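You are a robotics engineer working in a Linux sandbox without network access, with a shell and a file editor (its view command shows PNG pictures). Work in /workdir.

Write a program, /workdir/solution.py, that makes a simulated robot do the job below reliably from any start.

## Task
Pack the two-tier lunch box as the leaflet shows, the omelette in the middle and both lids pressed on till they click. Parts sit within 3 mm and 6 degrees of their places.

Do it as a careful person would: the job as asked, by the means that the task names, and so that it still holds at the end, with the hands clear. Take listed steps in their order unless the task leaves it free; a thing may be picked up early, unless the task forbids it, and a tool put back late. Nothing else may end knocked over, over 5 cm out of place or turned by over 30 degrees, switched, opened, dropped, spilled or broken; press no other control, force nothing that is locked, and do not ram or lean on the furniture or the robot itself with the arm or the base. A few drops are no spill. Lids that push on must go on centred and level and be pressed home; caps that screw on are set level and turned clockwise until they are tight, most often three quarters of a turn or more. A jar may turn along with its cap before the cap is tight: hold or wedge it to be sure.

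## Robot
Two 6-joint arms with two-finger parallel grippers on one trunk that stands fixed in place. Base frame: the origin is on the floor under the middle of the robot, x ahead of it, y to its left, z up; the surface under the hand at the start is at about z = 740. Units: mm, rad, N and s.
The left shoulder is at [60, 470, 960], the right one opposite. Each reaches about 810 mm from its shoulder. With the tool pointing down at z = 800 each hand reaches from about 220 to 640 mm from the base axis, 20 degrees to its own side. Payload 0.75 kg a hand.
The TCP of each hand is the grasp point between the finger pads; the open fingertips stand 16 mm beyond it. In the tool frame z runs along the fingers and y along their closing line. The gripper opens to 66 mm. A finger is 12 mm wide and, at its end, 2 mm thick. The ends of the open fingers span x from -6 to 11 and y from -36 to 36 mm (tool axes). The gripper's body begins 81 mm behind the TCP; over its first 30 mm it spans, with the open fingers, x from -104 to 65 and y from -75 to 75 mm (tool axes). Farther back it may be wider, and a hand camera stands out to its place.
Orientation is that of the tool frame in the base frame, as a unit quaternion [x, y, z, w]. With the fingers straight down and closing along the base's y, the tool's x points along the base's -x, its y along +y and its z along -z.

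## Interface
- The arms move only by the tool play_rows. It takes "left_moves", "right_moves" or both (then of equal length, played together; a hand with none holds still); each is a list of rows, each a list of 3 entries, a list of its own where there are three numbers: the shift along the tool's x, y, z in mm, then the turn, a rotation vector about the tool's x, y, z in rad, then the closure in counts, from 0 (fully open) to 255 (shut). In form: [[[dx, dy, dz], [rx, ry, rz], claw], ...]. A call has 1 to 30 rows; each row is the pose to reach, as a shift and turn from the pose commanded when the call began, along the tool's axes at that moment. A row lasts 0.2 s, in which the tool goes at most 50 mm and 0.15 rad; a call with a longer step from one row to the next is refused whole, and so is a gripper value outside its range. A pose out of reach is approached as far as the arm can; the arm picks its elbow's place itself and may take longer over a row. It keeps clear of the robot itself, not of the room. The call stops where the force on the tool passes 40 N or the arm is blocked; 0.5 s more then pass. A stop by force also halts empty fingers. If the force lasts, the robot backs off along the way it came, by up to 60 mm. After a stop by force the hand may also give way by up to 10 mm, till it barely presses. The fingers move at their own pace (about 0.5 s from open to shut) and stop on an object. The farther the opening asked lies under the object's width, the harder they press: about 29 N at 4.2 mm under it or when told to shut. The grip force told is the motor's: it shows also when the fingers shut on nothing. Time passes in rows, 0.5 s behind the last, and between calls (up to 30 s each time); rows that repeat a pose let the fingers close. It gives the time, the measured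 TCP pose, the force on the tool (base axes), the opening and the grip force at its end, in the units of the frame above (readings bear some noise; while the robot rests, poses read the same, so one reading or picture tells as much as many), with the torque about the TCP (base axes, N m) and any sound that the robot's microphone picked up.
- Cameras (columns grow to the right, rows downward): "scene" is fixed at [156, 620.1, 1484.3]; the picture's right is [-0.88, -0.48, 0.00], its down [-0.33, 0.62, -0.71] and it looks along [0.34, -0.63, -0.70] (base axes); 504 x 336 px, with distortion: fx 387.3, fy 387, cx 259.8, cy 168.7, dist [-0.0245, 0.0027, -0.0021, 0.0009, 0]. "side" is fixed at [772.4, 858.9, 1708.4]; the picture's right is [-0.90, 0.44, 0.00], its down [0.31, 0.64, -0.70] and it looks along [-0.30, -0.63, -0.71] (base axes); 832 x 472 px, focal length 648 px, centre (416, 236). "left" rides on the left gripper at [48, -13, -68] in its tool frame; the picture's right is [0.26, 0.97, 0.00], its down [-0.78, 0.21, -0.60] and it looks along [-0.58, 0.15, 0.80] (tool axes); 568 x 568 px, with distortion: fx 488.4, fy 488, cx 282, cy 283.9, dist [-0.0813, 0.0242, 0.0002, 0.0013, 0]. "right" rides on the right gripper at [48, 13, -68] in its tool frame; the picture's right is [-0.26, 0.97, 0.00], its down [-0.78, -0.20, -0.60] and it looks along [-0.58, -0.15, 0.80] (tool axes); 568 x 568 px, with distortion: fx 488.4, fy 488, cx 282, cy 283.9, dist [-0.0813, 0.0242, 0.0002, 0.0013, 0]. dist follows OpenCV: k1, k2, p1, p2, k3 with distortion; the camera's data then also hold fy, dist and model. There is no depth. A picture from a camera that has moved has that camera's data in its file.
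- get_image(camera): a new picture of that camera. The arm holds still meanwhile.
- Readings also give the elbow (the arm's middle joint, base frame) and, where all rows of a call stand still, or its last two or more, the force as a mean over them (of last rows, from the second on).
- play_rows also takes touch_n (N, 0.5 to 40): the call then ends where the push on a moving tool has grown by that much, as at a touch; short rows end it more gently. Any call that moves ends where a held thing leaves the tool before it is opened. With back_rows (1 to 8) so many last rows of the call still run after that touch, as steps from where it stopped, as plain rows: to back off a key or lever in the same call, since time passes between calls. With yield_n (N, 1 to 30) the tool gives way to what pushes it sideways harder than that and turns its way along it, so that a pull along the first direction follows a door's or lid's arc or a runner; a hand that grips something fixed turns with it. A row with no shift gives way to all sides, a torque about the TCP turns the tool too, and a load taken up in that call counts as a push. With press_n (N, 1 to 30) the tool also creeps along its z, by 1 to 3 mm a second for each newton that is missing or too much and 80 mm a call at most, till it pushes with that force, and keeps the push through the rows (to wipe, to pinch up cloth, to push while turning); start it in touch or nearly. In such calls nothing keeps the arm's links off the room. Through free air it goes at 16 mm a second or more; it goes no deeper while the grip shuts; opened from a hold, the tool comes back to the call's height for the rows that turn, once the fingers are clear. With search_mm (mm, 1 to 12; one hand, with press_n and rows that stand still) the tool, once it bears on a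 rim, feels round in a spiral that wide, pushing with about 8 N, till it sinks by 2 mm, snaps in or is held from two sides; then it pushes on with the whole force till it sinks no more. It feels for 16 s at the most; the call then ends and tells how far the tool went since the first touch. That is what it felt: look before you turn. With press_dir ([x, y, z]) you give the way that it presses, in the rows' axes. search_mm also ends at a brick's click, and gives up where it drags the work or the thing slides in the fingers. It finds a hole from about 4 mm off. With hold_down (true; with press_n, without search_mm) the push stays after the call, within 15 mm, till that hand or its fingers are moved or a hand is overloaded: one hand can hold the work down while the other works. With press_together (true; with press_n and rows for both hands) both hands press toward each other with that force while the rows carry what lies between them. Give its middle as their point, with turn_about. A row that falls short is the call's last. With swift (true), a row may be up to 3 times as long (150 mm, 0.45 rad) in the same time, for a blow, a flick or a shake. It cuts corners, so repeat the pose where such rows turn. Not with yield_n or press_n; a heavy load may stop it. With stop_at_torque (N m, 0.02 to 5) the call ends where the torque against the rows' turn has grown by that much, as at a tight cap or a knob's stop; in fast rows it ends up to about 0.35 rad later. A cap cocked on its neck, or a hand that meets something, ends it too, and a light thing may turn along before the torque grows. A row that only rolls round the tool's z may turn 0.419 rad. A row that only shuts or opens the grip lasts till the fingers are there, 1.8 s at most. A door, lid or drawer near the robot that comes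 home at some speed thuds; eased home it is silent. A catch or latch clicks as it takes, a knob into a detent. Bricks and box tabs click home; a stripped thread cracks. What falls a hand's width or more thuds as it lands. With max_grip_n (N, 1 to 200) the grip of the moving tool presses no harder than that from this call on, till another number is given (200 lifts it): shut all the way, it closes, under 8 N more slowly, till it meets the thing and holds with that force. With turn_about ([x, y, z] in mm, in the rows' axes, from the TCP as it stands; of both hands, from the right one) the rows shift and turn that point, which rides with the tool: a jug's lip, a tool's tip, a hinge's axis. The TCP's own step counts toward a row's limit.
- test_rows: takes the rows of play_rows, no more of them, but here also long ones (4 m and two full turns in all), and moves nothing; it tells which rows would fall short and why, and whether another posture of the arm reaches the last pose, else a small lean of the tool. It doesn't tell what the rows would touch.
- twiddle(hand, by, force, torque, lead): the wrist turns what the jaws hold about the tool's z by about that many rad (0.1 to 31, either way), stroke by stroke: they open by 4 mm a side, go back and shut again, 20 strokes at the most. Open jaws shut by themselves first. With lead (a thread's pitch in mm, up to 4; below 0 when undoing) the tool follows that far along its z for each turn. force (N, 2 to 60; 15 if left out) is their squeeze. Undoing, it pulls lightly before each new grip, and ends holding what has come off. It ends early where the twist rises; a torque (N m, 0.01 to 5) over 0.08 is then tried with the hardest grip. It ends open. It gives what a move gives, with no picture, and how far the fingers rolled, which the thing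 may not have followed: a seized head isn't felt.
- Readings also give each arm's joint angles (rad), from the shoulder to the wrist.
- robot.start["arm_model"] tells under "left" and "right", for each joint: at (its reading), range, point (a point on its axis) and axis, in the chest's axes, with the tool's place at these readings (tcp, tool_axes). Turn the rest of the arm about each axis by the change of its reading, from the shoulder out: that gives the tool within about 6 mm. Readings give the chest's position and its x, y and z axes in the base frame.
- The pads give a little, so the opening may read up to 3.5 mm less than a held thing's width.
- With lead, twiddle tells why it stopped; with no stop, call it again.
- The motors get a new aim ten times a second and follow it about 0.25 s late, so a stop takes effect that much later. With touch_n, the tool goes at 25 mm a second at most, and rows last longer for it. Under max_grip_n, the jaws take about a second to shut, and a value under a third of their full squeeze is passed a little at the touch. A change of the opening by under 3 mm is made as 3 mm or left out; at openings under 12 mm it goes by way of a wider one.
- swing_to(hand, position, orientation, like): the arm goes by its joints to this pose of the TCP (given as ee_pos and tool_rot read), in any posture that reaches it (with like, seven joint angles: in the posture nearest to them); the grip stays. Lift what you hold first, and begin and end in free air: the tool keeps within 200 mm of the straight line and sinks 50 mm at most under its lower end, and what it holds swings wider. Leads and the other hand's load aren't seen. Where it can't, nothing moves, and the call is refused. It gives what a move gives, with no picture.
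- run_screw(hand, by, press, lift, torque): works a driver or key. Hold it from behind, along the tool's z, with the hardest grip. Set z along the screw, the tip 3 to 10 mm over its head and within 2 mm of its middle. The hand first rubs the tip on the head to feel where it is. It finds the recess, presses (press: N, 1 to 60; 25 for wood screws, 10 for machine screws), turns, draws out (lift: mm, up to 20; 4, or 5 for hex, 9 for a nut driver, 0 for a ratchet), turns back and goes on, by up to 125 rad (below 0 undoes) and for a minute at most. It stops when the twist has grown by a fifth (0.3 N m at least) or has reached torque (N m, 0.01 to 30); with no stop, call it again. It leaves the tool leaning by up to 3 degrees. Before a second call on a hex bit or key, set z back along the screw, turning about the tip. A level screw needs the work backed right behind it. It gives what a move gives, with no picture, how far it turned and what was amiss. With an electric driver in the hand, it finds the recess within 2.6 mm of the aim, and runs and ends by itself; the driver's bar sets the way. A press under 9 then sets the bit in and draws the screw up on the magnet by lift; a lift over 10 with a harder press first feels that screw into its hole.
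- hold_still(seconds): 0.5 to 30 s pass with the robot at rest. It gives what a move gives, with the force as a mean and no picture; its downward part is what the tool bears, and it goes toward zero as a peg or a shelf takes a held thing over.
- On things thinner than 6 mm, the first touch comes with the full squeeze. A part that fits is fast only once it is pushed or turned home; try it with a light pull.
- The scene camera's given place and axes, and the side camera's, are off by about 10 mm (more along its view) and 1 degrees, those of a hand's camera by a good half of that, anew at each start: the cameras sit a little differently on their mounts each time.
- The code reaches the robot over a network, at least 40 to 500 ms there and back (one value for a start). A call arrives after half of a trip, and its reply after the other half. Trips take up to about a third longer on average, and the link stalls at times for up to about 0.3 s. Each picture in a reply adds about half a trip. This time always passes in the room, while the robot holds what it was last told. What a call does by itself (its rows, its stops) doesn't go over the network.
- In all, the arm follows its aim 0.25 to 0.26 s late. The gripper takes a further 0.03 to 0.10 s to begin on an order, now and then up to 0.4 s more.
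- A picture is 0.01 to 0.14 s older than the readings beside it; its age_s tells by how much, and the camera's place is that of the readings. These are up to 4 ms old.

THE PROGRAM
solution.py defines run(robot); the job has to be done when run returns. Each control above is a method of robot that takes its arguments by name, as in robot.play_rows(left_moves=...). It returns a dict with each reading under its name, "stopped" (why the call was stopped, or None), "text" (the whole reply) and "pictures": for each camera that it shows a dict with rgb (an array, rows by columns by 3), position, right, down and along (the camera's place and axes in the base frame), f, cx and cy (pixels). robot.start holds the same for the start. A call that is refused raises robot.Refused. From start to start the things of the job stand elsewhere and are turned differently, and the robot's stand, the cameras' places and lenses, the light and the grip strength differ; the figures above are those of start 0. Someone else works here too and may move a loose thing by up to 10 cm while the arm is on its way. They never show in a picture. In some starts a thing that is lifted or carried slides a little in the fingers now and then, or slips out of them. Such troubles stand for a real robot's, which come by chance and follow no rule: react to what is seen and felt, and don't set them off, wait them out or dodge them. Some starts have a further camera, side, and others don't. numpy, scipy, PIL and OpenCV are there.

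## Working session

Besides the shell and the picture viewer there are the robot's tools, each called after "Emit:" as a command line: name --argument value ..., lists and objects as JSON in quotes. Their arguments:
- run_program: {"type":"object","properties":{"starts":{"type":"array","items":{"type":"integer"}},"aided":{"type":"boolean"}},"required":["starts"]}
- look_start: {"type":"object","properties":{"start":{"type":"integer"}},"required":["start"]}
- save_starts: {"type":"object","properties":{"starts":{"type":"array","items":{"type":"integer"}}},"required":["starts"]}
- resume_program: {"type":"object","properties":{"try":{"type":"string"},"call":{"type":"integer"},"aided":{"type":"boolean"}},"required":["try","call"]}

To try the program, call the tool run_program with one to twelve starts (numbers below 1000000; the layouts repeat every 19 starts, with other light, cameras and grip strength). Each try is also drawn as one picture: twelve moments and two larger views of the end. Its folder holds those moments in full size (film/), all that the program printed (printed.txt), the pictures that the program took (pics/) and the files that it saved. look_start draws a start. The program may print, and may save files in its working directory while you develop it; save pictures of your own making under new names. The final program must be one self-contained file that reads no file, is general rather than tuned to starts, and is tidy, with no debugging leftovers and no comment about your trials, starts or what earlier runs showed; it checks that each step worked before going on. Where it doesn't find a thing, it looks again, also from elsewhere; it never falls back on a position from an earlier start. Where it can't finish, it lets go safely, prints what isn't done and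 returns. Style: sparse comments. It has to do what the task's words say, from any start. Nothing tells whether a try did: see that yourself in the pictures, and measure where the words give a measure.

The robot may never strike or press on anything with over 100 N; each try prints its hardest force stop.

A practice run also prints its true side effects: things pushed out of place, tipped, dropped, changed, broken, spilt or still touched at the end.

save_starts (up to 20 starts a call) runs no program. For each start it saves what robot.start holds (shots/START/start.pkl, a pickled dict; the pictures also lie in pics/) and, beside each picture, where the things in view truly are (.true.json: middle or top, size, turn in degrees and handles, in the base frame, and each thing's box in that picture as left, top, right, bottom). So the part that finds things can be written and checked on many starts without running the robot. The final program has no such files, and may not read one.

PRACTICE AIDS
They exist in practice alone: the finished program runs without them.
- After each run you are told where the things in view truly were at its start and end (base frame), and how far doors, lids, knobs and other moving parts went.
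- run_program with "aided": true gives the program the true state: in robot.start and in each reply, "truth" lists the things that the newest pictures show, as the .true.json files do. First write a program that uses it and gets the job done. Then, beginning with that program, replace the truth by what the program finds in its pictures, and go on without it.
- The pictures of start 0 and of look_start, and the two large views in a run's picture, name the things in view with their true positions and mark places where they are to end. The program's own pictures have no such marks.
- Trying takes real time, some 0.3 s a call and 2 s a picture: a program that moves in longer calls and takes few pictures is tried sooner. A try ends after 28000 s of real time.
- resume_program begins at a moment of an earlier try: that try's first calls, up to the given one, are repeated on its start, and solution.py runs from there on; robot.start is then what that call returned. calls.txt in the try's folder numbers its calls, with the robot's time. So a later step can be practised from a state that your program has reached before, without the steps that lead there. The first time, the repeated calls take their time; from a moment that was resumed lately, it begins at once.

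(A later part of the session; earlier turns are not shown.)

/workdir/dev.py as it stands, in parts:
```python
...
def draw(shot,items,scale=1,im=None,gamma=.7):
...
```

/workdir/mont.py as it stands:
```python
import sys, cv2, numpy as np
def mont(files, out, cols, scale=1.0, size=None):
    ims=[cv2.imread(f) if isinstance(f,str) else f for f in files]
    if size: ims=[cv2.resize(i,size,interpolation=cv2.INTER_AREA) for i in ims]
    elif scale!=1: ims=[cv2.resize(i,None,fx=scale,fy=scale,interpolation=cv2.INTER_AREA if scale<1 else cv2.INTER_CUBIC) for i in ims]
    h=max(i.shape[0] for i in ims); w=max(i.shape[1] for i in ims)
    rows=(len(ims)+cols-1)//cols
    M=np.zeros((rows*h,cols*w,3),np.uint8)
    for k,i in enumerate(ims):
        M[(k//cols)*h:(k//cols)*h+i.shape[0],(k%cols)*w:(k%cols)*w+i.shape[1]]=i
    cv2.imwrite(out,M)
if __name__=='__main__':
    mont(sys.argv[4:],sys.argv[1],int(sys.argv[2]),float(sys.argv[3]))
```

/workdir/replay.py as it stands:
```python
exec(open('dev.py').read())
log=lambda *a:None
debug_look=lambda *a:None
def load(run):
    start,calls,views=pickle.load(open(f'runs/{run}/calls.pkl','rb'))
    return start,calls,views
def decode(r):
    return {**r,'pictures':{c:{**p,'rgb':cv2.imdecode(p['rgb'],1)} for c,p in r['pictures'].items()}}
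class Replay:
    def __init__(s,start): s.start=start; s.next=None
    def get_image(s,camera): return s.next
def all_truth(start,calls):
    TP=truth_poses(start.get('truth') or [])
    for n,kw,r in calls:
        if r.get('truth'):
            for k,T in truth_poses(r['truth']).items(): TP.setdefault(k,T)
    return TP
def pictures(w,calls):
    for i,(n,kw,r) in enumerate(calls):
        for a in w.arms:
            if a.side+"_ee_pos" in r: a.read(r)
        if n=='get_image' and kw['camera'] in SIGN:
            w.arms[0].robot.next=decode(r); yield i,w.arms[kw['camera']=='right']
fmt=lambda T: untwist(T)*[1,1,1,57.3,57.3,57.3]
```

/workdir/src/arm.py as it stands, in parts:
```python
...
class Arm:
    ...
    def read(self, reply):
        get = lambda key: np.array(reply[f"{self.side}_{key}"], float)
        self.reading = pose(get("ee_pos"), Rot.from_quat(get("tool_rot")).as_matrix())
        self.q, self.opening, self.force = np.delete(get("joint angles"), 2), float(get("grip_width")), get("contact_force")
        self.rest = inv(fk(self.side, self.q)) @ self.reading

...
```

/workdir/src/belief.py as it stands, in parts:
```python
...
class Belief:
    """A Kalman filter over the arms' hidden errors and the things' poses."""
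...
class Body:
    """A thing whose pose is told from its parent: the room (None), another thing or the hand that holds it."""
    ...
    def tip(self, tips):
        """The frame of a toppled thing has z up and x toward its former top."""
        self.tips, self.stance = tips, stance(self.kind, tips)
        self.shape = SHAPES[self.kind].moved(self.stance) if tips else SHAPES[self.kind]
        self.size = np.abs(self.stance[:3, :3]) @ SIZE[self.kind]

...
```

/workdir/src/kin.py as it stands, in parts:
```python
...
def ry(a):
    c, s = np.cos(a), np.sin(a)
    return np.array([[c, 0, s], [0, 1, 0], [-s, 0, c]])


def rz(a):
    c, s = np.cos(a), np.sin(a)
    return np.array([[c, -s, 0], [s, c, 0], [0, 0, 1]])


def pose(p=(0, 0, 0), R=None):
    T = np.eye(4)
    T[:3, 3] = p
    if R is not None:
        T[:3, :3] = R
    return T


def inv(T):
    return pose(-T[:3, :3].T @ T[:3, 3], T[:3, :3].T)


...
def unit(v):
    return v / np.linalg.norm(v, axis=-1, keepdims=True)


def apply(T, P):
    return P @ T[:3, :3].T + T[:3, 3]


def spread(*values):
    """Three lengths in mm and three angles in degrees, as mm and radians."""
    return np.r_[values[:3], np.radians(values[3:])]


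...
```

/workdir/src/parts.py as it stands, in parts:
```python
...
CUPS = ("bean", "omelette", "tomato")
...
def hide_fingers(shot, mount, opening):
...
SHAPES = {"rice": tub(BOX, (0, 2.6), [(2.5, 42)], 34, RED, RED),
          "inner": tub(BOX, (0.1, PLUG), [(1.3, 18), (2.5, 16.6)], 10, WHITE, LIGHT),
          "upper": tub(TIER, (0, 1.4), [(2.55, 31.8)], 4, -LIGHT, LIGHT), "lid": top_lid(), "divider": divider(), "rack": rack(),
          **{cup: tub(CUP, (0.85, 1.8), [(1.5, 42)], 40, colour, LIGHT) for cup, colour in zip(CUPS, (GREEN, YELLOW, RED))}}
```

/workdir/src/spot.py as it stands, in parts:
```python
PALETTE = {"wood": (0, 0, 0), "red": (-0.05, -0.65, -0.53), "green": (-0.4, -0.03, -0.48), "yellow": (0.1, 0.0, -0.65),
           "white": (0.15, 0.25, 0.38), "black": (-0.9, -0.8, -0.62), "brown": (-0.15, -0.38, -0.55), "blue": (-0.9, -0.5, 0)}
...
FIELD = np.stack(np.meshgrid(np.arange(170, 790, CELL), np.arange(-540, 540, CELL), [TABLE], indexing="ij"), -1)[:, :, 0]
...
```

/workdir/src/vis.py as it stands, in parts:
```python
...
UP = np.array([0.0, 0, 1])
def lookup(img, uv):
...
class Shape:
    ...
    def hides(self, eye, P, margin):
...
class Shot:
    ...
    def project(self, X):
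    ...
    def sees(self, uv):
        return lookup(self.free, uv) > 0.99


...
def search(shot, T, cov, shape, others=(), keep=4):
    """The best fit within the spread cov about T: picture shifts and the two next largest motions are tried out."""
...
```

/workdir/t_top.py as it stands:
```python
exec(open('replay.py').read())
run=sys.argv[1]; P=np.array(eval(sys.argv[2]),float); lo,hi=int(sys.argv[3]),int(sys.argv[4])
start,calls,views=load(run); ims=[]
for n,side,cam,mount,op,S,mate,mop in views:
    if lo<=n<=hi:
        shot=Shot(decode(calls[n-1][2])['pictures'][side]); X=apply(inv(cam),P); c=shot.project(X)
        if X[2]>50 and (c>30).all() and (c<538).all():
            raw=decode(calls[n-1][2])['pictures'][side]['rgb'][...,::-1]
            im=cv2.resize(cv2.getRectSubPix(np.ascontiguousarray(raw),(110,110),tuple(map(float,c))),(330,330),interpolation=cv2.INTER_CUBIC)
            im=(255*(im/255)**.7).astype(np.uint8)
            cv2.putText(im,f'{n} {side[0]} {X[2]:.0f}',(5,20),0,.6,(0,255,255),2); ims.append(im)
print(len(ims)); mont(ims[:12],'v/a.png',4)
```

Emit:
run_program --starts '[0,1,2,3,4,5]' --aided true

```text
start 0: the program ran to its end; ended at 1252 s after 675 calls; force stops 0; side effects: lb omelette was dropped, not set down; lb lid was dropped, not set down; lb tomato was dropped, not set down; picture: runs/015_start0/film.png
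truly, at the start (base frame, mm): rice tier middle [552.0, -45.0, 761.0], turned -129.0 degrees; upper tier middle [523.0, 299.0, 756.0], turned 74.0 degrees; divider middle [377.0, 281.0, 770.0], turned 177.0 degrees; divider middle [375.0, 239.0, 770.0], turned 177.0 degrees; bean cup middle [400.0, -12.0, 761.0], turned -163.0 degrees; omelette cup middle [365.0, -127.0, 761.0], turned 177.0 degrees; tomato cup middle [568.0, -193.0, 761.0], turned -32.0 degrees; inner lid middle [495.0, 104.0, 749.0], turned 176.0 degrees; lunch box lid middle [434.0, -307.0, 754.0], turned 134.0 degrees; divider rack middle [376.0, 260.0, 751.0], turned -93.0 degrees; filter spout middle [375.0, 428.0, 811.0], turned -90.0 degrees
truly, at the end (base frame, mm): rice tier middle [306.0, 19.0, 761.0], turned -90.0 degrees; upper tier middle [306.0, 19.0, 802.0], turned 90.0 degrees; divider middle [306.0, 46.0, 811.0], turned -180.0 degrees; divider middle [306.0, -8.0, 811.0], turned -180.0 degrees; bean cup middle [306.0, 73.0, 811.0], turned 0.0 degrees; omelette cup middle [306.0, 19.0, 811.0], turned -90.0 degrees; tomato cup middle [307.0, -34.0, 811.0], turned 90.0 degrees; inner lid middle [306.0, 19.0, 785.0], turned 90.0 degrees; lunch box lid middle [306.0, 19.0, 825.0], turned 90.0 degrees; filter spout middle [375.0, 428.0, 811.0], turned -90.0 degrees; divider rack middle [376.0, 258.0, 751.0], turned -92.0 degrees; spout stand middle [375.0, 475.0, 753.0], turned -90.0 degrees; cartridge stopper middle [375.0, 515.0, 771.0], turned 90.0 degrees; filter housing middle [550.0, 475.0, 805.0], turned 90.0 degrees; brass flame ring middle [415.0, -630.0, 747.0], turned 90.0 degrees
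Trouble: dropped on purpose.
Trouble: dropped on purpose.
Trouble: dropped on purpose.
Trouble: dropped on purpose.
Trouble: dropped on purpose.
The lunch box is packed.

start 1: the program ran to its end; ended at 1207 s after 655 calls; force stops 0; side effects: none; picture: runs/015_start1/film.png
truly, at the start (base frame, mm): rice tier middle [517.0, -118.0, 761.0], turned 83.0 degrees; upper tier middle [434.0, 225.0, 756.0], turned -165.0 degrees; divider middle [307.0, 33.0, 770.0], turned 173.0 degrees; divider middle [302.0, -8.0, 770.0], turned 173.0 degrees; bean cup middle [395.0, -164.0, 761.0], turned 64.0 degrees; omelette cup middle [239.0, -274.0, 761.0], turned 48.0 degrees; tomato cup middle [409.0, -35.0, 761.0], turned -139.0 degrees; inner lid middle [440.0, 107.0, 749.0], turned -174.0 degrees; lunch box lid middle [384.0, -318.0, 754.0], turned -136.0 degrees; divider rack middle [305.0, 12.0, 751.0], turned -97.0 degrees; filter spout middle [325.0, 328.0, 811.0], turned -90.0 degrees; filter housing middle [500.0, 375.0, 805.0], turned 90.0 degrees; spout stand middle [325.0, 375.0, 753.0], turned -90.0 degrees; leaflet middle [716.0, -138.0, 873.0], turned -95.0 degrees; brass flame ring middle [365.0, -730.0, 747.0], turned 90.0 degrees; cartridge stopper middle [325.0, 415.0, 771.0], turned 90.0 degrees
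truly, at the end (base frame, mm): rice tier middle [400.0, 9.0, 761.0], turned 75.0 degrees; upper tier middle [400.0, 9.0, 802.0], turned 75.0 degrees; divider middle [407.0, 35.0, 811.0], turned 166.0 degrees; divider middle [393.0, -18.0, 811.0], turned 165.0 degrees; bean cup middle [388.0, -41.0, 811.0], turned 74.0 degrees; omelette cup middle [401.0, 9.0, 811.0], turned -105.0 degrees; tomato cup middle [414.0, 59.0, 811.0], turned 165.0 degrees; inner lid middle [400.0, 9.0, 785.0], turned -105.0 degrees; lunch box lid middle [400.0, 9.0, 825.0], turned -105.0 degrees; filter spout middle [325.0, 328.0, 811.0], turned -90.0 degrees; cartridge stopper middle [325.0, 415.0, 771.0], turned 90.0 degrees; spout stand middle [325.0, 375.0, 753.0], turned -90.0 degrees; filter housing middle [500.0, 375.0, 805.0], turned 90.0 degrees; water filter base middle [454.0, 560.0, 769.0], turned -90.0 degrees; divider rack middle [305.0, 15.0, 751.0], turned -97.0 degrees
Trouble: dropped on purpose.
Trouble: dropped on purpose.
Trouble: dropped on purpose.
Trouble: dropped on purpose.
Trouble: dropped on purpose.
The lunch box is packed.

start 2: the program ran to its end; ended at 776 s after 328 calls; force stops 0; side effects: none; picture: runs/015_start2/film.png
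truly, at the start (base frame, mm): rice tier middle [552.0, -133.0, 761.0], turned -48.0 degrees; upper tier middle [562.0, 240.0, 756.0], turned 101.0 degrees; divider middle [410.0, 165.0, 770.0], turned -151.0 degrees; divider middle [430.0, 128.0, 770.0], turned -151.0 degrees; bean cup middle [689.0, -284.0, 761.0], turned 158.0 degrees; omelette cup middle [526.0, 19.0, 761.0], turned -8.0 degrees; tomato cup middle [403.0, -109.0, 761.0], turned 24.0 degrees; inner lid middle [621.0, 100.0, 749.0], turned 178.0 degrees; lunch box lid middle [471.0, -272.0, 754.0], turned 3.0 degrees; divider rack middle [420.0, 147.0, 751.0], turned -61.0 degrees; brass flame ring middle [515.0, -680.0, 747.0], turned 90.0 degrees
truly, at the end (base frame, mm): rice tier middle [370.0, 2.0, 761.0], turned 90.0 degrees; upper tier middle [562.0, 240.0, 756.0], turned 101.0 degrees; divider middle [410.0, 165.0, 770.0], turned -151.0 degrees; divider middle [430.0, 128.0, 770.0], turned -151.0 degrees; bean cup middle [689.0, -284.0, 761.0], turned 158.0 degrees; omelette cup middle [529.0, -177.0, 761.0], turned -158.0 degrees; tomato cup middle [430.0, -157.0, 761.0], turned 22.0 degrees; inner lid middle [439.0, 20.0, 751.0], turned 91.0 degrees; lunch box lid middle [471.0, -272.0, 754.0], turned 3.0 degrees; filter spout middle [475.0, 378.0, 811.0], turned -90.0 degrees; cartridge stopper middle [475.0, 465.0, 771.0], turned 90.0 degrees; spout stand middle [475.0, 425.0, 753.0], turned -90.0 degrees; divider rack middle [420.0, 147.0, 751.0], turned -61.0 degrees; filter housing middle [650.0, 425.0, 805.0], turned 90.0 degrees
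Trouble: the inner isn't where it was.
Trouble: dropped on purpose.
Trouble: dropped on purpose.
Trouble: the inner can't be reached.
Trouble: the inner can't be reached.
Trouble: the inner can't be reached.
Not packed: inner, upper, divider1, divider2, bean, omelette, tomato, lid.

start 3: the program ran to its end; ended at 1128 s after 582 calls; force stops 0; side effects: none; picture: runs/015_start3/film.png
truly, at the start (base frame, mm): rice tier middle [519.0, -28.0, 761.0], turned -16.0 degrees; upper tier middle [601.0, 251.0, 756.0], turned 112.0 degrees; divider middle [438.0, 216.0, 770.0], turned -173.0 degrees; divider middle [443.0, 175.0, 770.0], turned -173.0 degrees; bean cup middle [465.0, -288.0, 761.0], turned -50.0 degrees; omelette cup middle [362.0, 19.0, 761.0], turned 135.0 degrees; tomato cup middle [381.0, -109.0, 761.0], turned 158.0 degrees; inner lid middle [531.0, 103.0, 749.0], turned 179.0 degrees; lunch box lid middle [606.0, -249.0, 754.0], turned -64.0 degrees; divider rack middle [441.0, 196.0, 751.0], turned -83.0 degrees; filter spout middle [425.0, 378.0, 811.0], turned -90.0 degrees; spout stand middle [425.0, 425.0, 753.0], turned -90.0 degrees
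truly, at the end (base frame, mm): rice tier middle [335.0, 42.0, 761.0], turned 90.0 degrees; upper tier middle [336.0, 42.0, 802.0], turned 90.0 degrees; divider middle [336.0, 15.0, 811.0], turned 180.0 degrees; divider middle [336.0, 69.0, 811.0], turned 180.0 degrees; bean cup middle [384.0, -39.0, 762.0], turned -112.0 degrees; omelette cup middle [467.0, -175.0, 761.0], turned 113.0 degrees; tomato cup middle [381.0, -109.0, 761.0], turned 158.0 degrees; inner lid middle [335.0, 42.0, 785.0], turned 90.0 degrees; lunch box lid middle [606.0, -249.0, 754.0], turned -64.0 degrees; filter spout middle [425.0, 378.0, 811.0], turned -90.0 degrees; cartridge stopper middle [425.0, 465.0, 771.0], turned 90.0 degrees; spout stand middle [425.0, 425.0, 753.0], turned -90.0 degrees; divider rack middle [441.0, 194.0, 751.0], turned -82.0 degrees; filter housing middle [600.0, 425.0, 805.0], turned 90.0 degrees; water filter base middle [554.0, 610.0, 769.0], turned -90.0 degrees
Trouble: dropped on purpose.
Trouble: dropped on purpose.
Trouble: dropped on purpose.
Trouble: can't find the bean.
Trouble: can't find the bean.
Trouble: can't find the bean.
Trouble: can't find the bean.
Trouble: can't find the bean.
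Not packed: bean, omelette, tomato, lid.

start 4: the program ran to its end; ended at 1727 s after 772 calls; force stops 0; side effects: none; picture: runs/015_start4/film.png
truly, at the start (base frame, mm): rice tier middle [513.0, -52.0, 761.0], turned 79.0 degrees; upper tier middle [625.0, 291.0, 756.0], turned -2.0 degrees; divider middle [436.0, 205.0, 770.0], turned 157.0 degrees; divider middle [419.0, 167.0, 770.0], turned 157.0 degrees; bean cup middle [361.0, 76.0, 761.0], turned 138.0 degrees; omelette cup middle [386.0, -174.0, 761.0], turned 155.0 degrees; tomato cup middle [346.0, -277.0, 761.0], turned -78.0 degrees; inner lid middle [606.0, 142.0, 749.0], turned 171.0 degrees; lunch box lid middle [637.0, -101.0, 754.0], turned -86.0 degrees; divider rack middle [428.0, 186.0, 751.0], turned -113.0 degrees; filter spout middle [425.0, 378.0, 811.0], turned -90.0 degrees; spout stand middle [425.0, 425.0, 753.0], turned -90.0 degrees
truly, at the end (base frame, mm): rice tier middle [357.0, 3.0, 761.0], turned 91.0 degrees; upper tier middle [357.0, 3.0, 802.0], turned -89.0 degrees; divider middle [357.0, -24.0, 811.0], turned -179.0 degrees; divider middle [357.0, 30.0, 811.0], turned -179.0 degrees; bean cup middle [357.0, -51.0, 811.0], turned -179.0 degrees; omelette cup middle [357.0, 4.0, 811.0], turned 1.0 degrees; tomato cup middle [532.0, -24.0, 762.0], turned -141.0 degrees; inner lid middle [357.0, 3.0, 785.0], turned 91.0 degrees; lunch box lid middle [637.0, -101.0, 754.0], turned -86.0 degrees; filter spout middle [425.0, 378.0, 811.0], turned -90.0 degrees; cartridge stopper middle [425.0, 465.0, 771.0], turned 90.0 degrees; spout stand middle [425.0, 425.0, 753.0], turned -90.0 degrees; divider rack middle [427.0, 187.0, 751.0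], turned -113.0 degrees; filter housing middle [600.0, 425.0, 805.0], turned 90.0 degrees; water filter base middle [554.0, 610.0, 769.0], turned -90.0 degrees
Trouble: dropped on purpose.
Trouble: dropped on purpose.
Trouble: the left arm: stopped in row 5 (left hand): the held thing left the tool; the commanded pose is now the measured one.
Trouble: dropped on purpose.
Trouble: dropped on purpose.
Trouble: can't find the tomato.
Trouble: the tomato isn't where it was.
Trouble: the tomato isn't where it was.
Trouble: the tomato isn't where it was.
Trouble: the tomato isn't where it was.
Not packed: tomato, lid.

start 5: the program ran to its end; ended at 805 s after 311 calls; force stops 0; side effects: none; picture: runs/015_start5/film.png
truly, at the start (base frame, mm): rice tier middle [504.0, 16.0, 761.0], turned 93.0 degrees; upper tier middle [600.0, 374.0, 756.0], turned -97.0 degrees; divider middle [508.0, 261.0, 770.0], turned 151.0 degrees; divider middle [487.0, 224.0, 770.0], turned 151.0 degrees; bean cup middle [415.0, 26.0, 761.0], turned 171.0 degrees; omelette cup middle [381.0, 110.0, 761.0], turned 35.0 degrees; tomato cup middle [333.0, -27.0, 761.0], turned -3.0 degrees; inner lid middle [613.0, 174.0, 749.0], turned 96.0 degrees; lunch box lid middle [631.0, -100.0, 754.0], turned -72.0 degrees; divider rack middle [497.0, 243.0, 751.0], turned -119.0 degrees; filter spout middle [425.0, 528.0, 811.0], turned -90.0 degrees
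truly, at the end (base frame, mm): rice tier middle [392.0, 14.0, 761.0], turned 180.0 degrees; upper tier middle [600.0, 374.0, 756.0], turned -97.0 degrees; divider middle [508.0, 261.0, 770.0], turned 151.0 degrees; divider middle [487.0, 224.0, 770.0], turned 151.0 degrees; bean cup middle [369.0, 220.0, 761.0], turned 67.0 degrees; omelette cup middle [354.0, 123.0, 762.0], turned 0.0 degrees; tomato cup middle [395.0, -80.0, 761.0], turned -28.0 degrees; inner lid middle [498.0, 66.0, 749.0], turned 143.0 degrees; lunch box lid middle [631.0, -100.0, 754.0], turned -72.0 degrees; filter spout middle [425.0, 528.0, 811.0], turned -90.0 degrees; divider rack middle [497.0, 243.0, 751.0], turned -119.0 degrees; brass flame ring middle [465.0, -530.0, 747.0], turned 90.0 degrees; spout stand middle [425.0, 575.0, 753.0], turned -90.0 degrees; cartridge stopper middle [425.0, 615.0, 771.0], turned 90.0 degrees; burner head middle [465.0, -625.0, 755.0], turned 90.0 degrees; filter housing middle [600.0, 575.0, 805.0], turned 90.0 degrees
Trouble: dropped on purpose.
Trouble: the left arm: stopped in row 4 (left hand): the held thing left the tool; the commanded pose is now the measured one.
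Trouble: dropped on purpose.
Trouble: dropped on purpose.
Trouble: dropped on purpose.
Trouble: the left arm: a pose is out of reach.
Not packed: inner, upper, divider1, divider2, bean, omelette, tomato, lid.
```

```bash
cd /workdir && for s in 0 1 2 3 4 5; do echo "== $s"; grep -E "CHAOS|TROUBLE|aside|tow | new |hunt" runs/015_start$s/log.txt | awk -F'[][]' '$2>22' | python -c "
import sys,re
best=None
for l in sys.stdin:
    l=re.sub(r' +',' ',l.strip())
    if ' hunt ' in l:
        sc=float(l.split()[6])
        if best is None or sc>best[0]: best=(sc,l)
        continue
    if best: print(best[1]); best=None
    if ' new ' in l or 'on purpose' in l: continue
    print(re.sub(r'(\d\.\d)\d+',r'\1',l)[:130])
" | head -40; done
```

```text
== 0
[62] CHAOS inner [374.3 43.6 846.7 0.5 -0.2 -57.6]
[67] aside inner left 12.2 [-19. 0. 23. 0. 173. 0.] [470. 120. 740. 0. 0. 0.]
[273] CHAOS bean [330.7 39.5 895. -0.5 -0.9 -58.4]
[324] hunt bean 1 1 2 0.72 [ 357.2 9. 739. 4. 0.2 -177.6]
[324] aside bean left 9.4 [ -4.9 0. 35.2 179.7 -0. 11. ] [430. 80. 740. -0. -0. -90.]
[365] hunt bean 1 1 1 0.70 [429.2 76.5 741.4 0.3 -1.3 89.7]
[453] CHAOS omelette [341.3 -52.1 888.3 0.5 -0.1 -1.4]
[457] aside omelette right 6.2 [ 4.9 0. 46.7 -0. -173. -0. ] [410. -80. 740. 0. 0. 67.5]
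[531] CHAOS tomato [322.2 -38.6 889.3 0. -1.3 -1.9]
[535] aside tomato right 2.0 [ 3. 0. 46.5 0. 180. 0. ] [410. -80. 740. 0. 0. 67.5]
[617] CHAOS lid [348.4 -19. 885.4 -0.3 -1.7 -83.1]
== 1
[46] aside tomato right 0.5 [ 3. 0. 46.5 0. 180. 0. ] [ 290. -120. 740. 0. 0. 45.]
[64] CHAOS tomato [333.6 -84. 850.7 0.1 -0.8 43.5]
[69] aside tomato right 0.5 [ 3. 0. 46.5 0. 180. 0. ] [ 290. -120. 740. 0. 0. 45.]
[133] CHAOS inner [ 393.9 16.8 840.7 -0.5 1. -104.6]
[138] aside inner left 204.1 [-62.7 -1.1 24.1 -1.7 140.9 4.9] [270. 180. 740. 0. 0. 90.]
[371] CHAOS bean [ 397.6 -100. 883. 0.5 -0.5 70.4]
[430] CHAOS omelette [379.2 -34.6 903.1 0.6 2. -18.9]
[445] hunt omelette 1 1 3 0.74 [352. -97.8 741.5 0.7 -0.8 -70.9]
[472] aside omelette right 25.5 [ 4.9 0. 46.7 -0. -173. -0. ] [ 410. -160. 740. 0. 0. 90.]
[595] CHAOS lid [440.1 -95.7 892.2 0.4 0.7 65. ]
== 2
[81] TROUBLE the inner isn't where it was
[88] aside inner left 115.6 [-59.5 1.9 24.2 2.2 152.8 -9.3] [590. 100. 740. 0. 0. 0.]
[135] CHAOS inner [416.1 2.8 849.1 1.2 2.3 -76. ]
[175] aside omelette right 45.8 [ -0. -6.2 48.8 -108.5 108.5 32.2] [ 530. -160. 740. -0. -0. -90.]
[193] CHAOS omelette [534.8 -78.2 849.8 -10.2 3.6 -52.6]
[211] hunt omelette 1 1 2 0.63 [ 490.4 -98.9 741.2 -2.4 -0.3 -130.6]
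[211] aside omelette right 2.6 [ 0. 3. 35. 127.3 -127.3 -0. ] [ 530. -180. 740. -0. -0. -90.]
[250] hunt omelette 1 1 3 0.74 [ 526.9 -179.1 741.2 -0.4 -1.7 -90.3]
[300] TROUBLE the inner can't be reached
[325] TROUBLE the inner can't be reached
[327] TROUBLE the inner can't be reached
== 3
[38] CHAOS omelette [443.6 -97.4 849.6 0.3 -0.4 31. ]
[43] aside omelette right 0.7 [ 3. 0. 46.5 0. 180. 0. ] [ 470. -180. 740. 0. 0. 22.5]
[110] CHAOS inner [400.5 36.3 854.4 0.3 -1. -72.9]
[323] CHAOS bean [374. -48.9 886.5 -1.7 -0.2 83.2]
[373] TROUBLE can't find the bean
[425] TROUBLE can't find the bean
[477] TROUBLE can't find the bean
[529] TROUBLE can't find the bean
[581] TROUBLE can't find the bean
== 4
[31] CHAOS bean [ 484.7 -175.3 852. 0.9 -0.6 5.9]
[50] hunt bean 1 0 0 0.72 [ 476.4 -123.5 781.5 -0.1 -0.1 103.5]
[50] aside bean right 1.1 [ -0. -3. 46.5 127.3 127.3 0. ] [390. -60. 740. 0. 0. 157.5]
[74] aside bean right 1.2 [ -0. -3. 46.5 127.3 127.3 0. ] [ 490. -220. 740. 0. 0. 90.]
[147] CHAOS inner [402. 16.5 851.7 1.1 -0. -75.3]
[152] aside inner left 7.5 [ 3. 0. 22. 0. 180. 0.] [ 510. 120. 740. -0. -0. -112.5]
[191] TROUBLE the left arm: stopped in row 5 (left hand): the held thing left the tool; the commanded pose is now the measured one
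[417] CHAOS omelette [369.8 -34.8 888.6 -0.4 0.2 84.9]
[432] hunt omelette 2 1 3 0.73 [414.1 -57.6 740.4 -1.9 -0.2 -48.8]
[461] aside omelette right 47.0 [ 0. 8.3 46.6 116.4 -116.4 20.5] [ 470. -140. 740. -0. -0. -135.]
[549] CHAOS tomato [374.4 17. 886.3 -2.3 1.6 79.8]
[601] hunt tomato 5 1 2 0.43 [ 631.8 -135.7 740.2 21.1 0.1 -175.1]
[601] TROUBLE can't find the tomato
[617] hunt tomato 4 1 3 0.45 [630.2 -68.5 732.7 7.4 -2.2 -83.3]
[653] aside tomato right 79.5 [ 1.1 6.8 35.2 117.6 -118.6 10.4] [ 510. -200. 740. 0. 0. -45.]
[656] TROUBLE the tomato isn't where it was
[678] hunt tomato 5 1 1 0.50 [634.6 -75.6 730.2 -2.3 2. 94.5]
[678] tow tomato right 18.8 [ -3.4 5.8 58.8 74.1 128.1 -23.4] [634.6 -75.6 740. 0. 0. 94.5] [ 560.1 -169.7 740. 0. 0. 94.5]
[685] TROUBLE the tomato isn't where it was
[743] hunt tomato 1 1 1 0.61 [528.1 -29.6 741. 1.3 -0.3 127.7]
[743] aside tomato right 21.2 [ 0. 1. 36.7 119.8 119.8 -14.7] [ 450. -120. 740. -0. -0. -112.5]
[746] TROUBLE the tomato isn't where it was
[765] hunt tomato 5 1 1 0.57 [528.5 -29.6 740.3 1.7 -0.8 128. ]
[765] aside tomato right 21.1 [ 0. 1. 36.7 119.8 119.8 -14.7] [ 450. -120. 740. -0. -0. -112.5]
[770] TROUBLE the tomato isn't where it was
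== 5
[34] CHAOS bean [411.1 130.3 852.9 -0.8 -0.8 -3.4]
[51] hunt bean 1 1 3 0.72 [442.2 118.9 741.8 0.1 -1.5 -49.6]
[51] aside bean left 72.8 [ -0. -6.2 37.3 -108.5 108.5 32.2] [ 410. -120. 740. -0. -0. -157.5]
[64] TROUBLE the left arm: stopped in row 4 (left hand): the held thing left the tool; the commanded pose is now the measured one
[81] hunt bean 1 1 3 0.68 [435.7 110.9 741.6 -0.6 -0.7 -46.1]
[81] aside bean left 27.3 [ 6.8 0. 35.3 -0. -166. -0. ] [370. 220. 740. -0. -0. -90.]
[120] hunt bean 1 1 3 0.68 [369.6 218.4 740.3 -1.9 -1. -90.3]
[145] aside tomato right 0.8 [ 0. 3. 46.5 127.3 -127.3 -0. ] [ 430. -120. 740. 0. 0. -45.]
[165] CHAOS tomato [ 419.7 -106. 844.2 0.4 0.6 -40.1]
[218] CHAOS inner [485.7 51.4 859.7 4.1 5.5 -30.5]
[223] aside omelette right 30.4 [ -8.3 0. 46.6 177.3 -0. 31.3] [ 490. -140. 740. 0. 0. 0.]
[246] CHAOS omelette [459.6 -2.4 853.9 0.6 0.1 16.8]
[265] hunt omelette 1 1 1 0.69 [369.2 70.7 742.7 1.5 -1. 131.5]
[265] aside omelette left 59.5 [ 2.7 -0. 37.1 -177.3 0. 31.3] [350. 120. 740. 0. 0. 180.]
[302] hunt omelette 4 1 2 0.65 [351.9 119.8 740.5 2.9 -0.7 179.9]
[308] TROUBLE the left arm: a pose is out of reach
```

```bash
cd /workdir && export OMP_NUM_THREADS=1 OPENBLAS_NUM_THREADS=1; python t_top.py 015_start3 "[384,-39,762]" 324 373; cp v/a.png v/b.png; python t_top.py 015_start4 "[532,-24,762]" 550 770; grep -E "spot|hunt" runs/015_start3/log.txt | awk -F'[][]' '$2>323 && $2<374' | head
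```

```text
14
56
[327]    spot rack [446. 180.  96.] 0.67 0.87 0.87 105
[327]    spot tomato [ 386. -111.  -24.] 0.83 0.78 0.78 164
[329]    spot upper [341.  39. -90.] 0.82 0.71 0.68 263
[329]    spot upper [341.  39.  90.] 0.82 0.72 0.68 261
[329]    spot rack [446. 183.  90.] 0.83 0.89 0.89 142
[329]    spot omelette [ 461. -180.    0.] 0.86 0.85 0.85 183
[329]    spot tomato [ 386. -111.  -18.] 0.83 0.78 0.78 185
[331]    spot upper [341.  36. -90.] 0.76 0.81 0.80 211
[331]    spot upper [341.  36.  90.] 0.76 0.82 0.81 208
[331]    spot omelette [ 464. -159.   24.] 0.67 0.77 0.77 98
```

View /workdir/v/b.png

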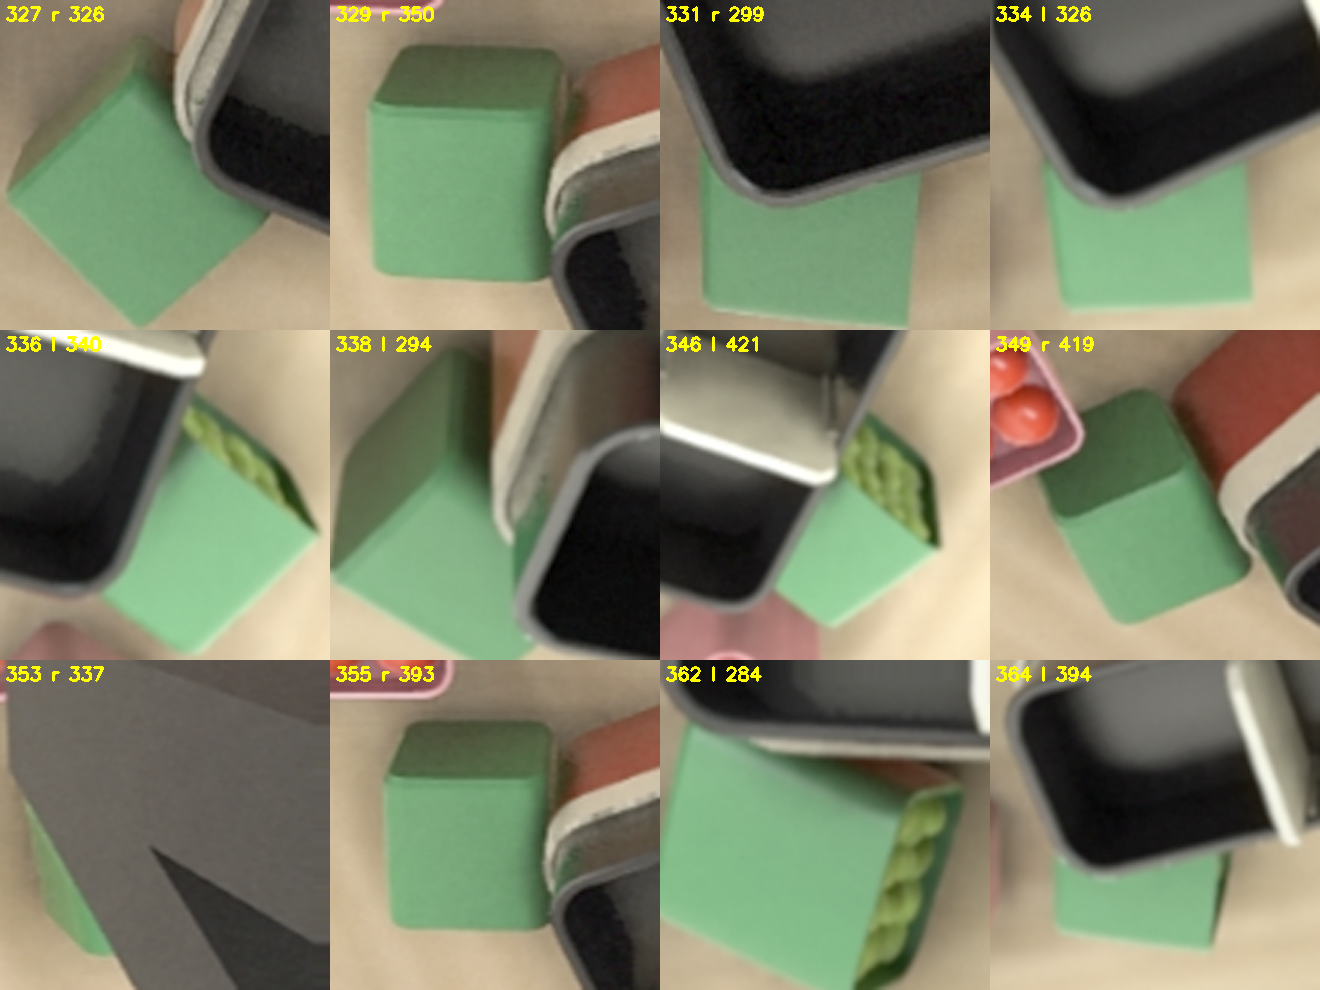

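View /workdir/v/a.png

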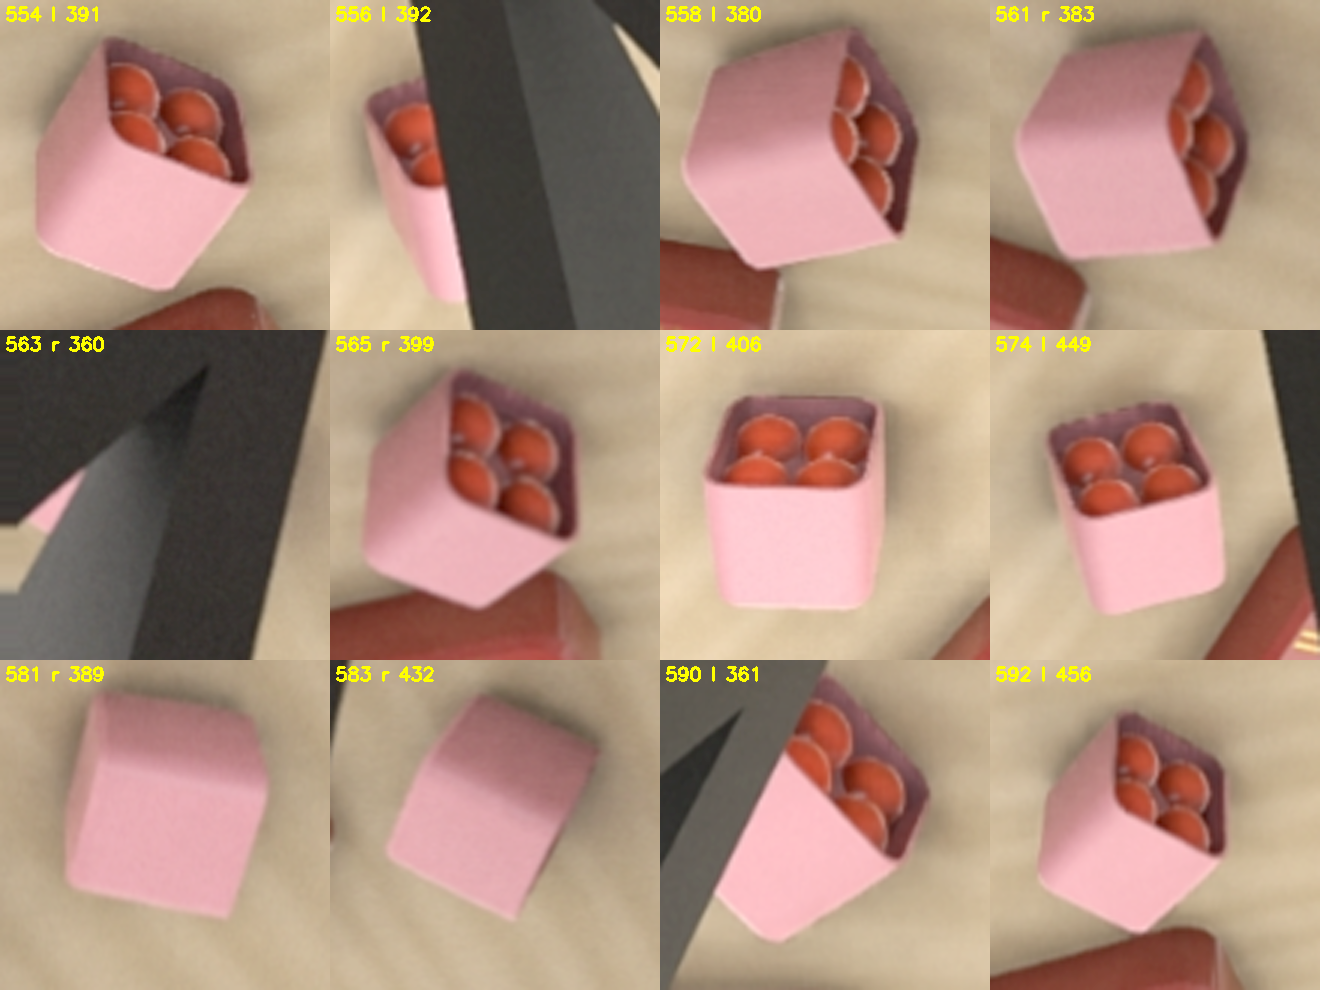

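```bash
cd /workdir && export OMP_NUM_THREADS=1 OPENBLAS_NUM_THREADS=1 && cat > t_wall.py <<'E'
exec(open('replay.py').read())
import collections
G=np.stack(np.meshgrid(*[np.linspace(-13,13,6)]*2,[21.]),-1).reshape(-1,3)
FACES=[np.eye(3)]+[rz(k*np.pi/2)@ry(np.pi/2) for k in range(4)]
res=collections.defaultdict(list)
def table(shot,cam):
    X=apply(inv(cam),FIELD); uv=shot.project(X); seen=shot.sees(uv)&(X[...,2]>20)&(np.abs(FIELD[...,:2]-[480,50])<[180,310]).all(2)
    return np.median(np.log(lookup(shot.rgb,uv)+10)[seen],0) if seen.sum()>3000 else None
def sample(key,shot,cam,T,others,faces):
    ref=table(shot,cam)
    for i in faces:
        R=FACES[i]; X=apply(inv(cam)@T,G@R.T+21*UP); c=-(unit(X.mean(0))@(inv(cam)@T)[:3,:3]@R[:,2]); uv=shot.project(X); ok=shot.sees(uv)&(X[:,2]>15)
        for back,o in others: ok&=~o.hides(back[:3,3],apply(back,X),3)
        if c>.3 and ok.mean()>.9 and ref is not None: res[key,'top' if i==0 else 'side'].append(np.median(np.log(lookup(shot.rgb,uv[ok])+10),0)-ref)
sh=lambda k:SHAPES[k.rstrip('12')]
for run in sys.argv[1:]:
    start,calls,views=load(run)
    for n,side,cam,mount,op,P,mate,mop in views[3:8]:
        shot=Shot(decode(calls[n-1][2])['pictures'][side]); hide_fingers(shot,mount,op)
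        for k in CUPS:
            if k in P: sample(k,shot,cam,P[k],[(inv(T2)@cam,sh(k2)) for k2,T2 in P.items() if k2!=k],range(1,5))
for run,k,p,lo,hi in (('015_start3','bean',[384,-39],324,373),('015_start4','tomato',[528,-29],550,600),('012_start50','omelette',[463,-208],258,310),('015_start5','bean',[442,119],35,51),('015_start0','bean',[429,77],350,365)):
    start,calls,views=load(run)
    for n,side,cam,mount,op,P,mate,mop in views:
        if lo<=n<=hi:
            shot=Shot(decode(calls[n-1][2])['pictures'][side]); hide_fingers(shot,mount,op)
            sample(k,shot,cam,pose([*p,742]),[(inv(T2)@cam,sh(k2)) for k2,T2 in P.items() if k2!=k],[0])
for k,v in sorted(res.items()):
    v=np.array(v); m=v.mean(1); print(k,len(v),'level',np.percentile(m,[5,50,95]),'hue',np.median(v-m[:,None],0),'sd',(v-m[:,None]).std(0))
for k,v in PALETTE.items(): print(k,np.mean(v).round(2),np.array(v)-np.mean(v))
E
python t_wall.py 014_start7{1,2,3,4,5,6,7,8} 013_start6{0,2,4,5,6} 012_start4{6,7,8,9}; cat t_find.py
```

```text
('bean', 'side') 39 level [-0.93 -0.78 -0.67] hue [-0.23  0.24 -0.01] sd [0.04 0.03 0.02]
('bean', 'top') 14 level [-0.44 -0.35 -0.23] hue [-0.36  0.27  0.09] sd [0.02 0.03 0.01]
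('omelette', 'side') 44 level [-0.74 -0.54 -0.26] hue [ 0.32  0.2  -0.51] sd [0.03 0.03 0.06]
('omelette', 'top') 12 level [-0.08 -0.02  0.08] hue [ 0.22  0.19 -0.41] sd [0.03 0.02 0.05]
('tomato', 'side') 38 level [-0.46 -0.35 -0.17] hue [ 0.15 -0.18  0.04] sd [0.02 0.01 0.02]
('tomato', 'top') 10 level [0.13 0.16 0.21] hue [ 0.06 -0.18  0.11] sd [0.02 0.01 0.01]
wood 0.0 [0. 0. 0.]
red -0.41 [ 0.36 -0.24 -0.12]
green -0.3 [-0.1   0.27 -0.18]
yellow -0.18 [ 0.28  0.18 -0.47]
white 0.26 [-0.11 -0.01  0.12]
black -0.77 [-0.13 -0.03  0.15]
brown -0.36 [ 0.21 -0.02 -0.19]
blue -0.47 [-0.43 -0.03  0.47]
exec(open('replay.py').read())
fmt=lambda T: untwist(T)*[1,1,1,57.3,57.3,57.3]
V='-v' in sys.argv
for s in [int(a) for a in sys.argv[1:] if a.isdigit()]:
    news=[]; chis=[]
    def log(*a):
        if V: print(*a)
        if a[0].strip()=='chi': chis.append((float(a[2]),a[1],a[3]))
        if a[0].strip()=='new': news.append(a[1])
    start,calls,_=load(f'009_start{s}'); w=World(Replay(start)); TP=all_truth(start,calls); t0=time.time()
    for i,a in pictures(w,calls):
        shot=a.shoot(); log('pic',i)
        for b in w.things.values():
            if b.parent is None: w.locate(a,shot,b)
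    names=[n for n,b in w.things.items() if n in TP and b.known() and b.kind!='divider']
    A=np.array([w.things[n].at()[:2,3] for n in names]); B=np.array([TP[n][:2,3] for n in names])
    M,_=cv2.estimateAffinePartial2D(A,B,method=cv2.LMEDS); r=np.linalg.norm(A@M[:,:2].T+M[:,2]-B,axis=1); ang=np.arctan2(M[1,0],M[0,0])
    per=lambda n:90 if n in CUPS else 180
    dy=[(np.degrees(heading(w.things[n].at())+ang-heading(TP[n]))+per(n)/2)%per(n)-per(n)/2 for n in names]
    print(s,'%.0fs'%(time.time()-t0),'missing',[n for n,b in w.things.items() if not b.known()],'re',len(news)-8,'abs',np.abs(A-B).max().round(1),'scale %.3f'%np.hypot(*M[:,0]),'res',r.max().round(1),'yaw',np.abs(dy).max().round(1),'chi med',np.median([c[0] for c in chis]),sorted(chis,key=lambda c:-c[0])[:2])
```

```bash
cd /workdir && grep -E "look" runs/015_start4/log.txt | awk -F'[][]' '$2>743' | cut -c1-150; grep -E "look" runs/015_start[0125]/log.txt | grep -E "tilt (8|9|17)" | cut -c1-110 | sed -E 's/runs.015_//; s/ \| .*//' | awk '{print $1,$3,$4}' | tr '\n' ';'; python - <<'E'
import cv2,numpy as np
from mont import mont
mont([cv2.imread(f'runs/015_start4/ov_{n:04d}.jpg') for n in (746,768,770)],'v/a.png',3)
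E
```

```text
[746] look right tomato*:0.46  | tomato true [532.0, -24.0, 762.0] -141.0 tilt 88 d [-3.9 -5.6  0. ]
[751] look right  
[753] look right  
[756] look right  
[760] look left  
[762] look left  
[765] look left  
[770] look right tomato*:0.47  | tomato true [532.0, -24.0, 762.0] -141.0 tilt 88 d [-3.5 -5.6  0. ]
start0/log.txt:[328] left bean*:0.73;start0/log.txt:[330] left bean*:0.57;start0/log.txt:[338] left bean*:0.68;start0/log.txt:[342] left bean*:0.41;start0/log.txt:[343] left bean*:0.42;start0/log.txt:[370] left bean*:0.59;start0/log.txt:[372] left bean*:0.63;start0/log.txt:[381] left bean*:0.72;start1/log.txt:[449] right omelette*:0.58;start1/log.txt:[451] right omelette*:0.66;start1/log.txt:[458] right omelette*:0.71;start2/log.txt:[214] right omelette*:0.64;start2/log.txt:[216] right omelette*:0.58;start2/log.txt:[223] right omelette*:0.72;start2/log.txt:[227] right omelette*:0.74;start2/log.txt:[254] right omelette*:0.67;start2/log.txt:[256] right omelette*:0.59;start2/log.txt:[262] right omelette*:0.73;start5/log.txt:[55] left bean*:0.63;start5/log.txt:[57] left bean*:0.66;start5/log.txt:[63] left bean*:0.81;start5/log.txt:[84] left bean*:0.72;start5/log.txt:[86] left bean*:0.73;start5/log.txt:[94] left bean*:0.78;start5/log.txt:[98] left bean*:0.76;start5/log.txt:[124] left bean*:0.61;start5/log.txt:[126] left bean*:0.51;start5/log.txt:[131] left bean*:0.76;start5/log.txt:[267] left omelette*:0.60;start5/log.txt:[269] left omelette*:0.66;start5/log.txt:[277] left omelette*:0.73;start5/log.txt:[281] left omelette*:0.75;start5/log.txt:[307] left omelette*:0.61;[ WARN:0@0.009] global loadsave.cpp:275 findDecoder imread_('runs/015_start4/ov_0768.jpg'): can't open/read file: check file path/integrity
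Traceback (most recent call last):
  File "<stdin>", line 3, in <module>
  File "/workdir/mont.py", line 6, in mont
    h=max(i.shape[0] for i in ims); w=max(i.shape[1] for i in ims)
  File "/workdir/mont.py", line 6, in <genexpr>
    h=max(i.shape[0] for i in ims); w=max(i.shape[1] for i in ims)
          ^^^^^^^
AttributeError: 'NoneType' object has no attribute 'shape'
```

View /workdir/v/a.png

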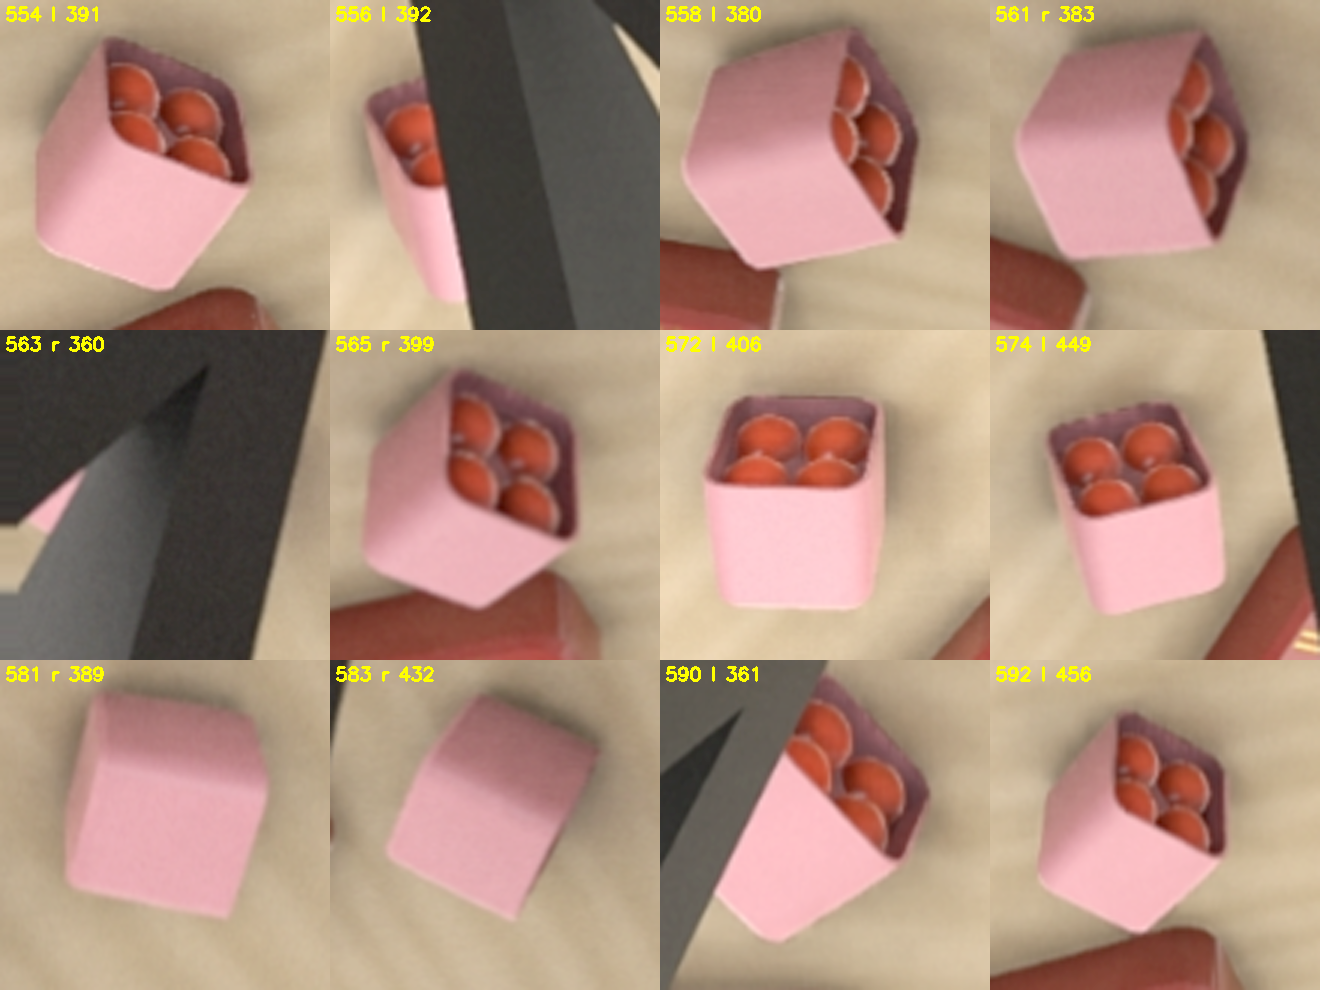

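```bash
cd /workdir && export OMP_NUM_THREADS=1 OPENBLAS_NUM_THREADS=1 && cat > t_lie.py <<'E'
exec(open('replay.py').read())
CASES=[('015_start4','tomato',[746,770]),('015_start0','bean',[328,330,338,370,372,381]),('015_start1','omelette',[449,451]),('015_start2','omelette',[214,216,254,256]),('015_start5','bean',[55,57,84,124,126]),('015_start5','omelette',[267,269,307])]
ims=[];sc=[]
for run,name,ns in CASES:
    start,calls,views=load(run); b=Body(Belief(),name); b.tip(1)
    for n,side,cam,mount,op,P,mate,mop in views:
        if n in ns:
            shot=Shot(decode(calls[n-1][2])['pictures'][side]); hide_fingers(shot,mount,op)
            others=[(inv(T2)@cam,SHAPES[k2.rstrip('12')]) for k2,T2 in P.items() if k2!=name]
            m=search(shot,inv(cam)@P[name],np.diag(spread(2,2,1,1,1,2)**2),b.shape,others); sc.append(m.score)
            if n in (746,770,330,370,449,126):
                im=draw(shot,[(m.pose,b.shape,others)],1.4); c=shot.project(apply(m.pose,22*UP))*1.4
                im=cv2.getRectSubPix(im,(420,420),tuple(map(float,c))); cv2.putText(im,'%d %.2f'%(n,m.score),(5,20),0,.7,(0,255,255),2); ims.append(im)
print(np.array(sc),np.mean(sc)); mont(ims,'v/a.png',3)
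E
python t_lie.py
```

```text
[0.62 0.63 0.75 0.67 0.66 0.69 0.63 0.72 0.69 0.7  0.67 0.67 0.89 0.84 0.67 0.72 0.72 0.7  0.59 0.74 0.8  0.73] 0.7036135098328429
```

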